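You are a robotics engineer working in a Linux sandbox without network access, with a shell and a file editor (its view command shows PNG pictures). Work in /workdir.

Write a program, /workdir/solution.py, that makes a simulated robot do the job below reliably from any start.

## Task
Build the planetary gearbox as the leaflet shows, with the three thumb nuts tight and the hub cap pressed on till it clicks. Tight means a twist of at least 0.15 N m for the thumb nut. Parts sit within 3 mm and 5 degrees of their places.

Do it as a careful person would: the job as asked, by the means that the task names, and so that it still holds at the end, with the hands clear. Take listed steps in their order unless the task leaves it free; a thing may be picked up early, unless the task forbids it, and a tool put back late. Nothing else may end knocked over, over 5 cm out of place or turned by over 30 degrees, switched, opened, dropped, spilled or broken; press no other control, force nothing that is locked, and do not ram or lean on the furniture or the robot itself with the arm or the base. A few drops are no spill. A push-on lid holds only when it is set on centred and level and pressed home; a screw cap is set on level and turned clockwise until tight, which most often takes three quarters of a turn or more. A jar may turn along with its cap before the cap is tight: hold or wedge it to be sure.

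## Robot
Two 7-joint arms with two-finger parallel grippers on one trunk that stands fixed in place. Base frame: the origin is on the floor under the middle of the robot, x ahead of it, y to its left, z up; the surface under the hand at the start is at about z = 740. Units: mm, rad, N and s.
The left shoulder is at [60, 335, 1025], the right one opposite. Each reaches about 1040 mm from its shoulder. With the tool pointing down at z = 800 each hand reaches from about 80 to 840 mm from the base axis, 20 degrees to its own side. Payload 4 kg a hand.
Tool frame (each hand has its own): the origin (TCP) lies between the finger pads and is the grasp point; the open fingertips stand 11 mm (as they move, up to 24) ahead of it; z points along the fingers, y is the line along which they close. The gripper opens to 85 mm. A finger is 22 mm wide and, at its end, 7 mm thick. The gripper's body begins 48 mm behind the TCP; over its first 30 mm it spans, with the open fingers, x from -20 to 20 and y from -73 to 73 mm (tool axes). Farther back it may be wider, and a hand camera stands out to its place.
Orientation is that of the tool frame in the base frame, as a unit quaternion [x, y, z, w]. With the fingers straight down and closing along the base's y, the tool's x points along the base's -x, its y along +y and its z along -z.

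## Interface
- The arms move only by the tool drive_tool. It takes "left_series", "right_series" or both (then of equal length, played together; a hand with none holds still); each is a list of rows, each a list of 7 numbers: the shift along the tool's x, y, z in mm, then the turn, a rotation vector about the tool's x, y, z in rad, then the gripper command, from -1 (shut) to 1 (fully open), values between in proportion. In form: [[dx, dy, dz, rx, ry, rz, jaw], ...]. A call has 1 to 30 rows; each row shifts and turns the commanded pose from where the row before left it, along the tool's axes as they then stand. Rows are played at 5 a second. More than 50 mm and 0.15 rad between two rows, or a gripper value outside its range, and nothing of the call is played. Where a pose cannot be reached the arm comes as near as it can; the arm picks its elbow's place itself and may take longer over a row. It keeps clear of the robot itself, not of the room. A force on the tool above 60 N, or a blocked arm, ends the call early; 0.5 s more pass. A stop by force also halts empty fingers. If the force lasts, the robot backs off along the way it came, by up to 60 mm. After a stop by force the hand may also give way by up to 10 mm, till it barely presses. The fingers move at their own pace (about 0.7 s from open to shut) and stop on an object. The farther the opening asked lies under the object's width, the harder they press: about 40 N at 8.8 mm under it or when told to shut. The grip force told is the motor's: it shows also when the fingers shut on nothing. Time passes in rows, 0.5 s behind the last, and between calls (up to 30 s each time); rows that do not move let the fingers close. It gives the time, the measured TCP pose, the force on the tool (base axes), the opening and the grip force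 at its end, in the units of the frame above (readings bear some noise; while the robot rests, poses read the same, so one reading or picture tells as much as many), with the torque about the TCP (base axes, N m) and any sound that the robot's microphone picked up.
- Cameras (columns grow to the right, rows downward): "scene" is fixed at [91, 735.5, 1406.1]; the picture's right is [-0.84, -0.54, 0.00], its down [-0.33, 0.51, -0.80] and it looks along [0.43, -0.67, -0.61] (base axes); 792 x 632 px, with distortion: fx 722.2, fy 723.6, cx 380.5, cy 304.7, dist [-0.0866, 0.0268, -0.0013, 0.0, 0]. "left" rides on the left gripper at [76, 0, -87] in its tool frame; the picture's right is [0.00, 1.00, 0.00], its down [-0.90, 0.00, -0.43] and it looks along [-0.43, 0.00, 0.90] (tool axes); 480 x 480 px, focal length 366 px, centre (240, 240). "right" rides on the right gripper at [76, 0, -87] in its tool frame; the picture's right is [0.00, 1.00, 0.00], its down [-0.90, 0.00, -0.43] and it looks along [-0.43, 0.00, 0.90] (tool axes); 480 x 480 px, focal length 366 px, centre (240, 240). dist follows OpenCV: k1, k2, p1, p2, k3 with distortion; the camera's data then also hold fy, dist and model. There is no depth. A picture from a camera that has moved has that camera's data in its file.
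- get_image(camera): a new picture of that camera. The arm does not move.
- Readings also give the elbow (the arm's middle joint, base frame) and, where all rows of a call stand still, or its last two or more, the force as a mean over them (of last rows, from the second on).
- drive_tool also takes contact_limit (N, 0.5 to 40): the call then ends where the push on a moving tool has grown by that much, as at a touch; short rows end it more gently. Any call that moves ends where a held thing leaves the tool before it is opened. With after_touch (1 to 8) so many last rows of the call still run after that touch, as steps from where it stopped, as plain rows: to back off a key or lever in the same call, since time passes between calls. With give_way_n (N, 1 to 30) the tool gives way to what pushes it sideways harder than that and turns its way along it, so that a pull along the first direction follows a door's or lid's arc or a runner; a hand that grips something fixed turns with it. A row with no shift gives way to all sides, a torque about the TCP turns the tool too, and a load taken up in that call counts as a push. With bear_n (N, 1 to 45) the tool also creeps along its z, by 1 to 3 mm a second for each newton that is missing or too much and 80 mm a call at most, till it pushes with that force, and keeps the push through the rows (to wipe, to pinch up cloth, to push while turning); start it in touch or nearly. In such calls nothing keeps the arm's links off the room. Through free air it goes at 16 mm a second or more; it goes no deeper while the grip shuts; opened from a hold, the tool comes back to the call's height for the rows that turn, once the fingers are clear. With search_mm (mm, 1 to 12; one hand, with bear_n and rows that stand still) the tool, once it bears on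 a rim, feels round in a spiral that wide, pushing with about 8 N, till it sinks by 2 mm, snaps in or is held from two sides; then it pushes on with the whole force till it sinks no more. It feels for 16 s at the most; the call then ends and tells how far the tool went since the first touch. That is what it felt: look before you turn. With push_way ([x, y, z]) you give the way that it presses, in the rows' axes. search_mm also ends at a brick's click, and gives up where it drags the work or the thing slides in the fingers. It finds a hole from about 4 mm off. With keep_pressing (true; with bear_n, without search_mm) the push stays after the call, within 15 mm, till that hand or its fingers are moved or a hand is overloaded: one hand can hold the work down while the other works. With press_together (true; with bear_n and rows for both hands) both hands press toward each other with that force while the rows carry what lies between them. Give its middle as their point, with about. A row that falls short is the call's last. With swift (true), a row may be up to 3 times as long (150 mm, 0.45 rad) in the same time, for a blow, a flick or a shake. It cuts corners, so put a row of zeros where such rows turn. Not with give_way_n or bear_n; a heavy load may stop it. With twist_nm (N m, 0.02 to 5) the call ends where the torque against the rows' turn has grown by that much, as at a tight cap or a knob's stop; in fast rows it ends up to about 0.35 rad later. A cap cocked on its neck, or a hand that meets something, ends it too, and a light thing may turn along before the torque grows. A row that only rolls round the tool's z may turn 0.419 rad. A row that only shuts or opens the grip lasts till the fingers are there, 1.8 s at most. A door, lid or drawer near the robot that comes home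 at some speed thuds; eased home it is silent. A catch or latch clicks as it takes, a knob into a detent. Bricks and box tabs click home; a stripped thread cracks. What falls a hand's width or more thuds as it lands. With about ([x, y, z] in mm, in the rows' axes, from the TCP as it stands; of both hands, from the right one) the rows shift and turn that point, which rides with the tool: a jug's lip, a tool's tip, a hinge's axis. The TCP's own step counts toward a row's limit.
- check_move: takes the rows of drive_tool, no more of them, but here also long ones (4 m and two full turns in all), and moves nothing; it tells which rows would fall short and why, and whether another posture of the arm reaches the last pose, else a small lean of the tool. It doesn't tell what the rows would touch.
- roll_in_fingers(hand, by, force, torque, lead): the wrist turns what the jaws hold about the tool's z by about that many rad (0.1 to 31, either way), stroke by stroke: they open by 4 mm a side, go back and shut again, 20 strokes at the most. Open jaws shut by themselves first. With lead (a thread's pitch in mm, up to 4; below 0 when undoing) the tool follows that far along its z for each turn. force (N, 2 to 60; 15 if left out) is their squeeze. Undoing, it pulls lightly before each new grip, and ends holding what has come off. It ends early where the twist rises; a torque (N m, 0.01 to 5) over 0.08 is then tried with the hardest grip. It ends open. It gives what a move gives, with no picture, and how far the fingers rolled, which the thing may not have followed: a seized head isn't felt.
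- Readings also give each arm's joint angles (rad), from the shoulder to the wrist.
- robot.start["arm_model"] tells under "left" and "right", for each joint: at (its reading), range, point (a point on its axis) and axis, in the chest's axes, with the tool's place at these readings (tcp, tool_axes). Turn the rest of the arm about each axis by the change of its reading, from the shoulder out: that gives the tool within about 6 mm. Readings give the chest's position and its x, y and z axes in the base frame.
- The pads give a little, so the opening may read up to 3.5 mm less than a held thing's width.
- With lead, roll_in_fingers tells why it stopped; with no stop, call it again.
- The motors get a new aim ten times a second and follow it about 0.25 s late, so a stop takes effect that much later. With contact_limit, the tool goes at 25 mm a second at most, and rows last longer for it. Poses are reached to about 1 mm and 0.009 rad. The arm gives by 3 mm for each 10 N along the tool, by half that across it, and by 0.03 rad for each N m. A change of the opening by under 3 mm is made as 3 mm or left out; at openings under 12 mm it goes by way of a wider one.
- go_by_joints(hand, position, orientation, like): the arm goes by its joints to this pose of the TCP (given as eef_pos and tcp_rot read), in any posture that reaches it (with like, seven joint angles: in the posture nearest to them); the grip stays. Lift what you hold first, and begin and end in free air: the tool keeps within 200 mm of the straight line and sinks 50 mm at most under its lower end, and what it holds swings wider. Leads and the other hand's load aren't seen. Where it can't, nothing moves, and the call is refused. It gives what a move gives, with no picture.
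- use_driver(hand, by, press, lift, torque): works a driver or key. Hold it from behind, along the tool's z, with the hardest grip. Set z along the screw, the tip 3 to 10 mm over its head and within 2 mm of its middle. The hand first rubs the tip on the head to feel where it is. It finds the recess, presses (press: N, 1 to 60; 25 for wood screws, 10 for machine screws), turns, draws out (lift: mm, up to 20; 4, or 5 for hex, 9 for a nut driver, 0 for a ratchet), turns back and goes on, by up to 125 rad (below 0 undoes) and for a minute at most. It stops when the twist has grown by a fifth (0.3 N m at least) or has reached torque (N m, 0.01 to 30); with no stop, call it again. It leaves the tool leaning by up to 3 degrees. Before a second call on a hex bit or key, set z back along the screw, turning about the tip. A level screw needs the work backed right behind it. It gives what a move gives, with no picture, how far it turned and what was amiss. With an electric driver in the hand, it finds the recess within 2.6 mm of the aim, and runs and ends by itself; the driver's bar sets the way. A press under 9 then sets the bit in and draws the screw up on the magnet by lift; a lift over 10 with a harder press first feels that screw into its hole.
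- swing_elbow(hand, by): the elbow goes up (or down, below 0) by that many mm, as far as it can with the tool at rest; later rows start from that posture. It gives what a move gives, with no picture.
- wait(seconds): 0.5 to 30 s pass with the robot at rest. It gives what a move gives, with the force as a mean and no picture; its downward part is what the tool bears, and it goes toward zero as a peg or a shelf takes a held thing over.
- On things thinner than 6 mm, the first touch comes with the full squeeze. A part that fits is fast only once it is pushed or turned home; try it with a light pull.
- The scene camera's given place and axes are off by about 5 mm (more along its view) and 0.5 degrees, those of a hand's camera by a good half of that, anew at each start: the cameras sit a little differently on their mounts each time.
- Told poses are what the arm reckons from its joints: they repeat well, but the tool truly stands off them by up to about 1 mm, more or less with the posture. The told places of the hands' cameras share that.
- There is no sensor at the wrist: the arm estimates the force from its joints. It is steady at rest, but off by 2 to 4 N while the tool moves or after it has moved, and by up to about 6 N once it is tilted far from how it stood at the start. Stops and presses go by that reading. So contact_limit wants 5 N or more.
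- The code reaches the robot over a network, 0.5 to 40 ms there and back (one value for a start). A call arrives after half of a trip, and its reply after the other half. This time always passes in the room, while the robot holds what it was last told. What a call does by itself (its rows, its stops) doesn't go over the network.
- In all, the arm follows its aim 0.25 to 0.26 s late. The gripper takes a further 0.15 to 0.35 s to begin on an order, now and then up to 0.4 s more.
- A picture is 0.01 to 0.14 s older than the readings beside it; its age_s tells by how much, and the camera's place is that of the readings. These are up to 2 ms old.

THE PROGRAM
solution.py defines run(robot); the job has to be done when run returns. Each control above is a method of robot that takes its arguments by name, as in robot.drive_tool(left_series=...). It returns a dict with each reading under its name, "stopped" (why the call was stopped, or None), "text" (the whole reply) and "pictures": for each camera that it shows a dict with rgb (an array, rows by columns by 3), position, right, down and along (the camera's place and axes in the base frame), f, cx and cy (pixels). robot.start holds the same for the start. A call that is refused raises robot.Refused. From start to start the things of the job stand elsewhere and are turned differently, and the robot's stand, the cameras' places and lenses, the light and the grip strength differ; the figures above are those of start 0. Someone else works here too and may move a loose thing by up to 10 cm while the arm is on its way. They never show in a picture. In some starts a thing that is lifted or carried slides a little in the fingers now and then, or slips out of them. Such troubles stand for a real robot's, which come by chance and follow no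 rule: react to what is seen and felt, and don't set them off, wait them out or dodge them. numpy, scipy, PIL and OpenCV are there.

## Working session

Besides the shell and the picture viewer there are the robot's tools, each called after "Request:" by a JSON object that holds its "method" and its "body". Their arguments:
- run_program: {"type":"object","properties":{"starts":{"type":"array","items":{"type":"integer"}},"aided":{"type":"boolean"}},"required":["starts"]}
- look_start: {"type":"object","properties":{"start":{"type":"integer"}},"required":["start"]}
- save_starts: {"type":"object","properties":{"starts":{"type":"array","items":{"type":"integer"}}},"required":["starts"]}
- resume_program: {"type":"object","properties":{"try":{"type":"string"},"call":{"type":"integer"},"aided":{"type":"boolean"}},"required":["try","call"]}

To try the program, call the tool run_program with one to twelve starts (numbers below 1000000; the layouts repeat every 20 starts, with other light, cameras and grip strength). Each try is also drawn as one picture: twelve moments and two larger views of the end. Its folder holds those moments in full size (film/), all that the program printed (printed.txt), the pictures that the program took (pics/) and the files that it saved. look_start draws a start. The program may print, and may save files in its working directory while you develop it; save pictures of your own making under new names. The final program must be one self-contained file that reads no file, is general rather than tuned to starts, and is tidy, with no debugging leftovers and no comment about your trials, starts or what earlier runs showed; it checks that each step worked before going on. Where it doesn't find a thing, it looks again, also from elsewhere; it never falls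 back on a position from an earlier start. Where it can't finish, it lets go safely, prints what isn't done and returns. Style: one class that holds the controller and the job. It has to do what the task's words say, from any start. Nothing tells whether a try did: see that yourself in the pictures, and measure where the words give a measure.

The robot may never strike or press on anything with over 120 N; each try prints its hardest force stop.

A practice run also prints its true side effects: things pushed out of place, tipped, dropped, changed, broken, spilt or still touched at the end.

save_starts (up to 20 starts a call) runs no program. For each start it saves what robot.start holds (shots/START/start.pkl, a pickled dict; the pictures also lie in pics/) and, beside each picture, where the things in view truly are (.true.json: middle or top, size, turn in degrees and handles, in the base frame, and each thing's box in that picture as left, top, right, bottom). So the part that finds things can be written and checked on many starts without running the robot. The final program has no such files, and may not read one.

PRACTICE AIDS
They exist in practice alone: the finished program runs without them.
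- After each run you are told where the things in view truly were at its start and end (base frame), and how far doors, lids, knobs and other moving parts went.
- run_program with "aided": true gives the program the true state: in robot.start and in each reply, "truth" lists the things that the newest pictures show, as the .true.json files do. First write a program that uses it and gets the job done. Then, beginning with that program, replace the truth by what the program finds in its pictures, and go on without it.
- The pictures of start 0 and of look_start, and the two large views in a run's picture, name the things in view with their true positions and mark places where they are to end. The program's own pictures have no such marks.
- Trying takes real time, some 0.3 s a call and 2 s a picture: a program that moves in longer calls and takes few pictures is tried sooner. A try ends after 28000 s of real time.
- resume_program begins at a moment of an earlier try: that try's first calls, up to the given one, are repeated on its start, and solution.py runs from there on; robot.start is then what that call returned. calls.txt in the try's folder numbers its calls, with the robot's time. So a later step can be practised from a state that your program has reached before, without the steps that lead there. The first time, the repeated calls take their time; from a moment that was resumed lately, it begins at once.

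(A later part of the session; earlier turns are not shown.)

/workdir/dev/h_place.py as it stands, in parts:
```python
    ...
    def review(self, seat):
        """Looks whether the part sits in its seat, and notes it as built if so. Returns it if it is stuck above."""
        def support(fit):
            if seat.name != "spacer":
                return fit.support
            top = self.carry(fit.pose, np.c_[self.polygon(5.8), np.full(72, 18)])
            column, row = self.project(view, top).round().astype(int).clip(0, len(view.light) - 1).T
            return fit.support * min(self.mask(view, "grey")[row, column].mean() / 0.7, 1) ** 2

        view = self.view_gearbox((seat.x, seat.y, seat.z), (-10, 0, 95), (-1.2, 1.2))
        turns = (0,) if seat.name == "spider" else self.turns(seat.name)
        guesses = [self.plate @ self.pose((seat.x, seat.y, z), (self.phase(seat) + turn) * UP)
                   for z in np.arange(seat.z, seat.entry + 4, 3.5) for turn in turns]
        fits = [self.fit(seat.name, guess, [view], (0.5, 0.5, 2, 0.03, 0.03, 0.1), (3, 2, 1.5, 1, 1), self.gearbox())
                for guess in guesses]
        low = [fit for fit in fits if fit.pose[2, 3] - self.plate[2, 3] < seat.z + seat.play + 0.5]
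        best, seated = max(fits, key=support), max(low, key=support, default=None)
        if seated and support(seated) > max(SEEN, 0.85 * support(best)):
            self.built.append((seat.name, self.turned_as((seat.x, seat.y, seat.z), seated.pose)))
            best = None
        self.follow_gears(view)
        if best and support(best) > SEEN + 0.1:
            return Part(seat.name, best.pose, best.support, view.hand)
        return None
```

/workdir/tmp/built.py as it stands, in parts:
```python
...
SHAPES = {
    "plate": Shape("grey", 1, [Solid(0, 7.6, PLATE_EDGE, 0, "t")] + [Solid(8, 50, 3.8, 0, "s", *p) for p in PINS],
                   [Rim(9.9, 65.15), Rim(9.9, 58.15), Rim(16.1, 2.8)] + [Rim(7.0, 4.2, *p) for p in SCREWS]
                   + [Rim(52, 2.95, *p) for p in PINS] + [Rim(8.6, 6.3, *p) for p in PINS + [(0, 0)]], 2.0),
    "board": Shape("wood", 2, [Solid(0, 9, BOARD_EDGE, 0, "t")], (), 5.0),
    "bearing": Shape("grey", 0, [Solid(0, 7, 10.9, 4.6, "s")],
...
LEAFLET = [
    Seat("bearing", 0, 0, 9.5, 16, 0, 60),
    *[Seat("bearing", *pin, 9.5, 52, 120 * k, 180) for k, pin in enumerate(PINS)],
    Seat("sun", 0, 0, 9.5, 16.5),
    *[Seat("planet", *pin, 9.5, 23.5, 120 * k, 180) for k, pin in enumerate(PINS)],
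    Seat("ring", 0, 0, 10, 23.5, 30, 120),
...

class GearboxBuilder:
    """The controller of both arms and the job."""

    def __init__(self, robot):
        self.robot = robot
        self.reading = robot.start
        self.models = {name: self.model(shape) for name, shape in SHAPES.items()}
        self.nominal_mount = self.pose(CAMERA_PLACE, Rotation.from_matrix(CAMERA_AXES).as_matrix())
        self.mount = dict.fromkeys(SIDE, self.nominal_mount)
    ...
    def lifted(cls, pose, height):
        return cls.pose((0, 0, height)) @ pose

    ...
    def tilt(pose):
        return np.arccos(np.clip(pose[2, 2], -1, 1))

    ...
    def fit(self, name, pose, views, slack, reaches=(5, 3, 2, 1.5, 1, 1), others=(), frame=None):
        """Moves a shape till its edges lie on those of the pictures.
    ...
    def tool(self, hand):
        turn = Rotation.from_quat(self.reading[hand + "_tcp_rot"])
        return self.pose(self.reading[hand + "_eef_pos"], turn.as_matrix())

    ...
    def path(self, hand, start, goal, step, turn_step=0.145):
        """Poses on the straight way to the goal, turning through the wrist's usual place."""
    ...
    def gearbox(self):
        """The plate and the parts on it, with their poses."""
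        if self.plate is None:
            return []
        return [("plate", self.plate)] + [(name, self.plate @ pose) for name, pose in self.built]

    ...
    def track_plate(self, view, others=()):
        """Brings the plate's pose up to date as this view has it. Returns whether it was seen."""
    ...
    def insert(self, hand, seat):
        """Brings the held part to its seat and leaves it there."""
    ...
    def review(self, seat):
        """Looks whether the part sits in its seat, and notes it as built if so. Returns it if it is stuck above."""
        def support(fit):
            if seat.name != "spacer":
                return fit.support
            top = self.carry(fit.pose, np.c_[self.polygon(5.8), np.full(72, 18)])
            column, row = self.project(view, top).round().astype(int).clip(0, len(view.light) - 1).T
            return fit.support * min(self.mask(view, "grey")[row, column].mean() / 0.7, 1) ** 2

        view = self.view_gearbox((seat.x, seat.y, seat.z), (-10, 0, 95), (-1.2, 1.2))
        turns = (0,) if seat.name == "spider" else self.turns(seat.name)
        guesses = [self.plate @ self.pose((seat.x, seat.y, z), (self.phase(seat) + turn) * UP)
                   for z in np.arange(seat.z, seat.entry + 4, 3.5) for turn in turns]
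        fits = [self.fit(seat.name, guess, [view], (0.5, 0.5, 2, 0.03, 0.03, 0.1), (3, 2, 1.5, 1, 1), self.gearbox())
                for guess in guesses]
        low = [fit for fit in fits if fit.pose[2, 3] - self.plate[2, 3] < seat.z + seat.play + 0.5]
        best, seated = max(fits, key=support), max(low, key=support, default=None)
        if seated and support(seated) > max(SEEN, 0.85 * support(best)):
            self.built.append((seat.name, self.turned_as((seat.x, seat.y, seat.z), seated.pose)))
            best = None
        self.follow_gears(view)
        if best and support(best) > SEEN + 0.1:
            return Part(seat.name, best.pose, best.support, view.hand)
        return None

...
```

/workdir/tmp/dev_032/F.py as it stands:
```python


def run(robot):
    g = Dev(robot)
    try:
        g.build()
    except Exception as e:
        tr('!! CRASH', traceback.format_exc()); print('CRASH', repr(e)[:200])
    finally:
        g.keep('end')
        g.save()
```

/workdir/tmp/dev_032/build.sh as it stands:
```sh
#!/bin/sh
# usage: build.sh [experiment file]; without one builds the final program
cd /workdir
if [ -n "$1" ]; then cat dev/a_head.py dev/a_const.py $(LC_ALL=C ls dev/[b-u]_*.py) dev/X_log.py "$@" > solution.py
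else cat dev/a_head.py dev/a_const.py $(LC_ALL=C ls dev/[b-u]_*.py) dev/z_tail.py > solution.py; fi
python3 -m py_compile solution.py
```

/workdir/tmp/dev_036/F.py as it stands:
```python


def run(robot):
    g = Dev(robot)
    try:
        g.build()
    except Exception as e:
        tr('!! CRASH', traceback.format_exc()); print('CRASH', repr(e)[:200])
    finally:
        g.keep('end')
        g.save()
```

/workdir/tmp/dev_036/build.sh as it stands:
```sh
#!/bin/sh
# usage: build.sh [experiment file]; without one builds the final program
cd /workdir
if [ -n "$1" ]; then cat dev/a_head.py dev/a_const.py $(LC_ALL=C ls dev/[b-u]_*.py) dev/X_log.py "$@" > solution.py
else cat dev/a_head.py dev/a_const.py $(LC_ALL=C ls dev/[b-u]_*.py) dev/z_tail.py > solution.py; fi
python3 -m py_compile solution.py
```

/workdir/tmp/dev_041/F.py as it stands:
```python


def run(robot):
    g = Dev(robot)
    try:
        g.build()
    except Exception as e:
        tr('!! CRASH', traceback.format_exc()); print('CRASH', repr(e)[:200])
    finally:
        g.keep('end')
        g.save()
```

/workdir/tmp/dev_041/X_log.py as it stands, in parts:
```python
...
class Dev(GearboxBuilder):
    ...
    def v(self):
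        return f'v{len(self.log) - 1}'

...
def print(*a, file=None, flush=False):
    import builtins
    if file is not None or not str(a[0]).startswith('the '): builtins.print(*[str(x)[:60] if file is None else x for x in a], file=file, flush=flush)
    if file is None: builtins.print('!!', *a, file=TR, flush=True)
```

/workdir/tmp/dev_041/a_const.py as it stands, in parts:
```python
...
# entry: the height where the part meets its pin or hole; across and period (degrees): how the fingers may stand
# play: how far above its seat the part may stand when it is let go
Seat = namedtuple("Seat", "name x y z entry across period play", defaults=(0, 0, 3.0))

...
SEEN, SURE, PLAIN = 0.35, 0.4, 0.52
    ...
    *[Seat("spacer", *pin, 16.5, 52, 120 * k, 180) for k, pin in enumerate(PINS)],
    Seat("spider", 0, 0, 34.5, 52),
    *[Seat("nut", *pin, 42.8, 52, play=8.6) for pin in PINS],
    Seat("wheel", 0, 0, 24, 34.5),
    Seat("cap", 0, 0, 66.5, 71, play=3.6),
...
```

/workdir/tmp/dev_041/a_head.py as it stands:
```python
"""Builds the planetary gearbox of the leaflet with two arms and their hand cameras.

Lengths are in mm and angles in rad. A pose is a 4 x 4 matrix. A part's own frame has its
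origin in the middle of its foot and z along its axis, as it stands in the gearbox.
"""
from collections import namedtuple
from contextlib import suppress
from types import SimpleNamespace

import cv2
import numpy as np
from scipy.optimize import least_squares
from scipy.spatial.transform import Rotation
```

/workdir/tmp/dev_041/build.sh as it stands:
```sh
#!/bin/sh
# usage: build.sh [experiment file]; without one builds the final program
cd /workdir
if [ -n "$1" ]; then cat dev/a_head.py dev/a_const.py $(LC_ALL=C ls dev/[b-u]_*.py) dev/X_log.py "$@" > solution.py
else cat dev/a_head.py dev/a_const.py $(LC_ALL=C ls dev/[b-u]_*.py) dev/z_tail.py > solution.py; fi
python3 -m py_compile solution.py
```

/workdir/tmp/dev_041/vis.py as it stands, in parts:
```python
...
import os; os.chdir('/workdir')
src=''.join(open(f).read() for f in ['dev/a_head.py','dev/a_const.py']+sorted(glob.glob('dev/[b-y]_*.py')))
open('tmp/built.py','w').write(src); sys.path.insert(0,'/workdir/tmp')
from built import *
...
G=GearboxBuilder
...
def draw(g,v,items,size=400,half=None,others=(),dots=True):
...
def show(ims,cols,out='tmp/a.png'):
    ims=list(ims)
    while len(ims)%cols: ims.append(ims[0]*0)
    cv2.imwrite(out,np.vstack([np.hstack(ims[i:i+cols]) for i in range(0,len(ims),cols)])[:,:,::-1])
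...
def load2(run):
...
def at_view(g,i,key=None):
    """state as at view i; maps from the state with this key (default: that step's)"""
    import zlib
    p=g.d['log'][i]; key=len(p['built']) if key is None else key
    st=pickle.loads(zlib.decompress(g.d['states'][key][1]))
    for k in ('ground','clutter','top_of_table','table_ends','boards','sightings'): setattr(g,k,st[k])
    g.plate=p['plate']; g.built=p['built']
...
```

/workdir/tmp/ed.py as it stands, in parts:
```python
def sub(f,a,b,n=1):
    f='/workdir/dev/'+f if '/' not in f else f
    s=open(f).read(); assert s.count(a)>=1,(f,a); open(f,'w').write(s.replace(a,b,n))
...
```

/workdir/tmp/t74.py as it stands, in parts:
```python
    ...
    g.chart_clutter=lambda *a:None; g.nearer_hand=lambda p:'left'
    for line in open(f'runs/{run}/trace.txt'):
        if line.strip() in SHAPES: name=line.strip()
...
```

```bash
cd /workdir; sleep 60; cat tmp/o1.txt
cat > tmp/t75.py <<'E'
import sys; sys.path.insert(0,'/workdir/dev')
from vis import *
import re,glob
# margins: supports of accepted inspections per kind, and every None with a fit
from collections import defaultdict
S=defaultdict(list)
for run in sorted(sum((glob.glob('runs/'+p) for p in sys.argv[1:]),[])):
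    name=None
    for line in open(f'{run}/trace.txt'):
        if line.strip() in SHAPES: name=line.strip()
        m=re.match(r'  inspect v(\d+) \[(.*?)\] \[(.*?)\] tilt (\d+) s(.*)',line)
        if m: S['inspect',name].append((float(m[5]),run[5:],m[1],m[4]))
        m=re.match(r'  held v(\d+) .* s(0\.\d+)',line)
        if m: S['held',name].append((float(m[2]),run[5:],m[1]))
        m=re.match(r'  review v(\d+) (\w+) .* s(0\.\d+)',line)
        if m: S[m[2],name].append((float(m[3])*(-1 if m[2]=='ABSENT' else 1),run[5:],m[1]))
for k in sorted(S):
    o=sorted(S[k]); print(k,len(o),'median',o[len(o)//2][0],*[' '.join(map(str,x)) for x in o[:3]],sep=' | ')
E
python3 tmp/t75.py '03[3467]*' '04[123]*'
```

```text
78
('ABSENT', 'bearing') | 80 | median | -0.13 | -0.31 034_start48 38 | -0.22 034_start43 45 | -0.22 037_start40 61
('ABSENT', 'cap') | 54 | median | -0.08 | -0.17 037_start42 354 | -0.17 037_start45 307 | -0.16 042_start86 288
('ABSENT', 'nut') | 121 | median | -0.25 | -0.34 037_start47 220 | -0.33 037_start47 234 | -0.32 041_start70 143
('ABSENT', 'planet') | 63 | median | -0.17 | -0.21 043_start97 102 | -0.19 034_start27 92 | -0.19 034_start41 110
('ABSENT', 'ring') | 17 | median | -0.15 | -0.22 043_start75 130 | -0.2 037_start42 174 | -0.18 043_start83 108
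('ABSENT', 'spacer') | 118 | median | -0.34 | -0.41 043_start75 189 | -0.4 034_start50 128 | -0.4 037_start53 194
('ABSENT', 'spider') | 29 | median | -0.24 | -0.28 043_start88 161 | -0.27 041_start64 128 | -0.27 043_start75 216
('ABSENT', 'sun') | 33 | median | -0.12 | -0.13 034_start41 92 | -0.13 034_start43 66 | -0.13 034_start53 73
('ABSENT', 'wheel') | 28 | median | -0.22 | -0.26 041_start70 249 | -0.25 043_start88 297 | -0.24 034_start57 270
('SEATED', 'bearing') | 205 | median | 0.66 | 0.45 033_start6 41 | 0.46 041_start73 47 | 0.48 041_start77 46
('SEATED', 'cap') | 82 | median | 0.65 | 0.57 043_start97 316 | 0.57 043_start97 317 | 0.58 033_start34 248
('SEATED', 'nut') | 261 | median | 0.74 | 0.63 041_start61 250 | 0.64 041_start61 166 | 0.64 041_start73 177
('SEATED', 'planet') | 146 | median | 0.56 | 0.47 033_start6 92 | 0.48 041_start73 115 | 0.49 033_start6 100
('SEATED', 'ring') | 48 | median | 0.57 | 0.52 033_start31 99 | 0.52 033_start9 97 | 0.52 041_start61 124
('SEATED', 'spacer') | 140 | median | 0.65 | 0.5 041_start77 106 | 0.51 041_start73 152 | 0.54 041_start73 160
('SEATED', 'spider') | 44 | median | 0.63 | 0.55 033_start34 138 | 0.55 043_start97 177 | 0.57 042_start92 137
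('SEATED', 'sun') | 49 | median | 0.57 | 0.47 041_start77 64 | 0.48 033_start6 75 | 0.5 042_start86 88
('SEATED', 'wheel') | 42 | median | 0.69 | 0.57 037_start46 284 | 0.57 042_start92 231 | 0.59 033_start34 240
('STUCK', 'cap') | 1 | median | 0.62 | 0.62 037_start46 301
('held', 'bearing') | 438 | median | 0.69 | 0.5 033_start6 25 | 0.5 043_start97 29 | 0.52 037_start46 52
('held', 'cap') | 85 | median | 0.62 | 0.44 033_start34 246 | 0.46 037_start46 300 | 0.47 037_start42 359
('held', 'nut') | 256 | median | 0.66 | 0.55 043_start97 198 | 0.58 033_start31 208 | 0.58 043_start65 213
('held', 'planet') | 311 | median | 0.51 | 0.4 033_start6 99 | 0.41 041_start73 127 | 0.42 037_start46 85
('held', 'ring') | 98 | median | 0.48 | 0.35 036_start16 95 | 0.36 041_start73 135 | 0.39 033_start35 89
('held', 'spacer') | 304 | median | 0.57 | 0.33 043_start97 163 | 0.34 033_start6 116 | 0.38 037_start46 126
('held', 'spider') | 110 | median | 0.58 | 0.42 034_start41 283 | 0.47 041_start61 156 | 0.49 033_start34 136
('held', 'sun') | 104 | median | 0.5 | 0.41 033_start6 74 | 0.41 041_start77 63 | 0.43 033_start6 73
('held', 'wheel') | 86 | median | 0.65 | 0.54 033_start34 239 | 0.55 043_start97 302 | 0.56 042_start92 230
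('inspect', 'bearing') | 274 | median | 0.8 | 0.56 043_start93 55 51 | 0.64 037_start40 27 58 | 0.64 037_start40 32 0
('inspect', 'cap') | 94 | median | 0.59 | 0.44 043_start88 318 90 | 0.48 043_start97 312 0 | 0.49 043_start88 346 89
('inspect', 'nut') | 233 | median | 0.61 | 0.47 043_start65 169 89 | 0.5 037_start46 193 88 | 0.5 041_start64 209 0
('inspect', 'planet') | 199 | median | 0.56 | 0.39 037_start41 150 91 | 0.39 037_start42 153 90 | 0.41 036_start33 107 0
('inspect', 'ring') | 61 | median | 0.6 | 0.52 036_start33 123 0 | 0.54 041_start73 132 0 | 0.54 043_start97 114 0
('inspect', 'spacer') | 243 | median | 0.64 | 0.46 034_start27 195 9 | 0.46 034_start27 201 18 | 0.48 034_start27 165 20
('inspect', 'spider') | 73 | median | 0.63 | 0.43 043_start65 151 0 | 0.55 037_start27 173 11 | 0.56 037_start40 214 16
('inspect', 'sun') | 79 | median | 0.55 | 0.41 033_start34 54 158 | 0.44 041_start77 58 0 | 0.46 034_start41 90 0
('inspect', 'wheel') | 67 | median | 0.68 | 0.5 041_start61 254 75 | 0.53 037_start46 275 89 | 0.56 037_start47 298 167
```

```bash
cd /workdir; cat > tmp/t76.py <<'E'
import sys; sys.path.insert(0,'/workdir/dev')
from vis import *
import re,glob
from collections import defaultdict
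src=open('tmp/built.py').read().replace("        if seated and support(seated) >","        return support(seated) if seated else 0, support(best)\n        if seated and support(seated) >")
ns={}; exec(src,ns); G.review=ns['GearboxBuilder'].review
S=defaultdict(list)
for run in sorted(sum((glob.glob('runs/'+p) for p in sys.argv[1:]),[])):
    run=run[5:]; g,V=load2(run); name=None
    for line in open(f'runs/{run}/trace.txt'):
        if line.strip() in SHAPES: name=line.strip()
        m=re.match(r'  review v(\d+) (\w+) .* s(0\.\d+)',line)
        if not m or name not in('spacer','nut','bearing'): continue
        if name!='spacer' and (m[2]=='SEATED' and float(m[3])>.66 or m[2]=='ABSENT' and float(m[3])<.2): continue
        i=int(m[1]); at_view(g,i); v=V[i]; g.track_plate(v); g.view_gearbox=lambda *a:v
        a,b=g.review(LEAFLET[len(g.built)])
        S[m[2],name].append((round(a,2)*(-1 if m[2]=='ABSENT' else 1),round(b,2),run,i))
for k in sorted(S):
    o=sorted(S[k]); print(k,len(o),'median',o[len(o)//2][0],*[' '.join(map(str,x)) for x in o[:4]],sep=' | ')
E
time python3 tmp/t76.py '03[3467]*' '04[123]*'; sed -n 62,82p runs/041_start73/trace.txt | cut -c1-160
```

```text
('ABSENT', 'bearing') | 4 | median | -0.11 | -0.18 0.22 034_start43 45 | -0.12 0.31 034_start48 38 | -0.11 0.22 043_start93 81 | -0.1 0.22 037_start40 61
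('ABSENT', 'nut') | 120 | median | -0.25 | -0.34 0.34 037_start47 220 | -0.33 0.33 037_start47 234 | -0.32 0.32 041_start70 143 | -0.31 0.31 036_start21 136
('ABSENT', 'spacer') | 118 | median | -0.03 | -0.05 0.11 043_start88 106 | -0.05 0.13 043_start93 192 | -0.05 0.18 034_start43 187 | -0.04 0.04 034_start43 191
('SEATED', 'bearing') | 110 | median | 0.6 | 0.45 0.45 033_start6 41 | 0.46 0.46 041_start73 47 | 0.48 0.48 041_start77 46 | 0.48 0.48 043_start97 66
('SEATED', 'nut') | 9 | median | 0.65 | 0.63 0.63 041_start61 250 | 0.64 0.64 041_start61 166 | 0.64 0.64 041_start73 177 | 0.64 0.64 043_start97 273
('SEATED', 'spacer') | 140 | median | 0.65 | 0.5 0.5 041_start77 106 | 0.51 0.51 041_start73 152 | 0.54 0.54 041_start73 160 | 0.55 0.55 036_start9 106
  held v78 shift [ 0.01  0.   -0.07] turn [ 0.  -0.1  0. ] s0.65 
  lower gap 0.2 [ 0.01 -0.16] [-0.56 -0.04] turn [ -0.   0. -22.]
  held v79 shift [ 0.11 -0.   -0.02] turn [-0.  -0.  -0.3] s0.67 
  review v80 SEATED [-0.18 -0.07  0.07] tilt 0.2 s0.60 []
== 4 call 251 t333 real 571
sun
  inspect v84 [538. 422. 756.] [536.57 420.92 749.29] tilt 0 s0.46
  plan left seats cost 0.3/0.0 open 33 turn [ 0.  0. -0.] in tool [-0.  -0.  39.7] 
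  pick v85 True w 19.9 grip 26.9
!! the sun does not lie well in the fingers
  review v87 ABSENT [-0.16  0.3   6.68] tilt 0.9 s0.11 []
  fallen v88 None 8s
  inspect v90 [310.   0. 752.] [309.89   1.12 740.12] tilt 0 s0.58
  plan right seats cost 1.3/0.6 open 33 turn [0. 0. 6.] in tool [ 0.   0.  39.7] 
  pick v91 True w 19.9 grip 27.0
  held v92 shift [-0.12 -0.08 -0.01] turn [-0.   0.1  0.1] s0.51 
  lower gap 0.4 [-0.12 -0.15] [0.45 0.09] turn [-0.  0.  2.]
  held v93 shift [-0.04 -0.01  0.02] turn [-0.  -0.   0.1] s0.51 
  review v94 SEATED [-0.07  0.28 -0.23] tilt 0.2 s0.59 [10]
== 5 call 299 t416 real 709
planet
real	1m23.489s
user	1m20.929s
sys	0m2.385s
```

```bash
cd /workdir; PYTHONPATH=tmp python3 - <<'E'
from ed import *
sub('dev/a_head.py' if 'Seat = namedtuple' in open('dev/a_head.py').read() else 'dev/a_const.py', '''# play: how far above its seat the part may stand when it is let go
Seat = namedtuple("Seat", "name x y z entry across period play", defaults=(0, 0, 3.0))''', '''# play: how far above its seat the part may stand when it is let go; proof: the support that shows it there
Seat = namedtuple("Seat", "name x y z entry across period play proof", defaults=(0, 0, 3.0, 0.33))''')
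sub('dev/a_const.py', 'Seat("nut", *pin, 42.8, 52, play=8.6)', 'Seat("nut", *pin, 42.8, 52, play=8.6, proof=0.47)')
sub('dev/a_const.py', 'Seat("spider", 0, 0, 34.5, 52)', 'Seat("spider", 0, 0, 34.5, 52, proof=0.4)')
sub('dev/a_const.py', 'Seat("wheel", 0, 0, 24, 34.5)', 'Seat("wheel", 0, 0, 24, 34.5, proof=0.4)')
sub('dev/h_place.py', 'support(seated) > max(SEEN, 0.85', 'support(seated) > max(seat.proof, 0.85')
sub('dev/h_place.py', 'support(best) > SEEN + 0.1:', 'support(best) > max(seat.proof, SEEN + 0.1):')
E
cat > tmp/t77.py <<'E'
import sys; sys.path.insert(0,'/workdir/dev')
from vis import *
g,V=load2('041_start73'); ims=[]
for i in (86,92):
    at_view(g,i); v=V[i]; h=g.d['log'][i]['held']; g.held=SimpleNamespace(**h); guess=v.tool@h['pose']
    ims.append(draw(g,v,[('sun',guess)],400,80)); ims.append(draw(g,v,[('sun',guess)],400,80,dots=False))
    best = g.fit('sun', guess, [v], (1, 0.5, 0.3, 0.005, 0.01, 0.1), (4, 3, 2, 1.5, 1, 1), g.gearbox(), v.tool); print(best.support)
    for z in (-7,-3,0,3):
        f=g.fit('sun', g.lifted(guess, z), [v], (1, 0.5, 3, 0.01, 0.15, 0.1),(6, 4, 3, 2, 1.5, 1, 1), g.gearbox(), v.tool); print(z,f.support,(np.linalg.inv(v.tool)@f.pose)[:3,3]-h['pose'][:3,3],np.degrees(g.tilt(f.pose)))
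show(ims,2)
E
python3 tmp/t77.py
```

```text
0.2795845825667168
-7 0.11895529581254004 [-0.6   0.07  6.71] 3.8076281414810715
-3 0.1962846957733016 [ 2.22 -0.12  3.82] 11.343446457711778
0 0.28932021587835777 [-0.15  0.11 -0.23] 1.637328926259482
3 0.3005212748746144 [-0.35  0.06 -0.2 ] 1.2466663160225129
0.5082988007770087
-7 0.19041845302607455 [-1.43 -0.02  7.02] 7.1625082501813795
-3 0.504918485127206 [-0.14 -0.06  0.16] 0.38128753313723146
0 0.5065281080587118 [-0.03 -0.06 -0.03] 0.32780829279716145
3 0.5060357426066906 [ 0.07 -0.06 -0.21] 0.2772900435414808
```

View /workdir/tmp/a.png

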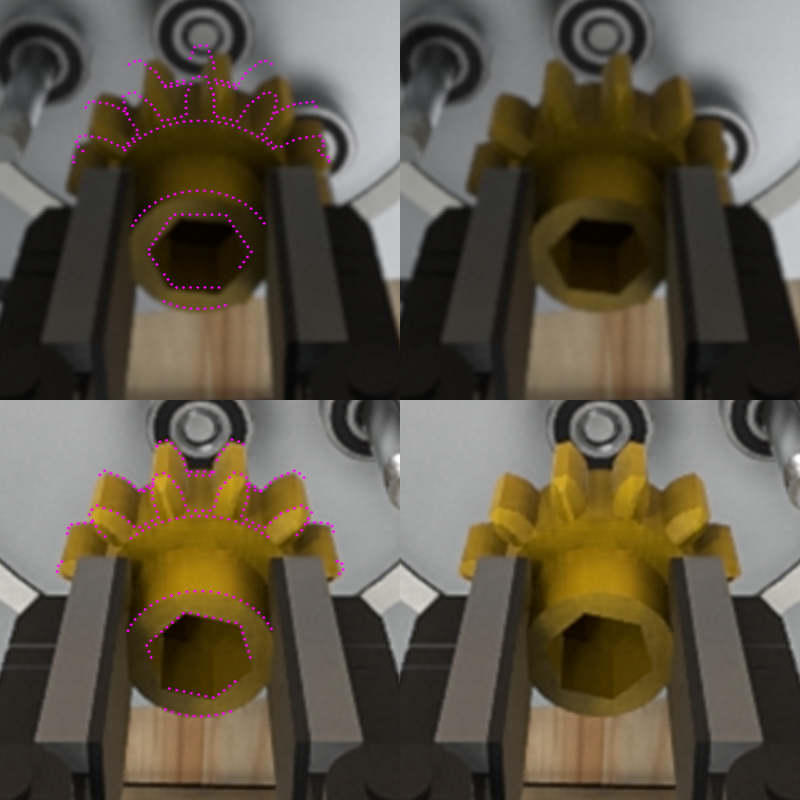

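```bash
cd /workdir; sh dev/build.sh dev/F.py; awk 'length>120' dev/[a-j]_*.py
```

```text
(no output)
```

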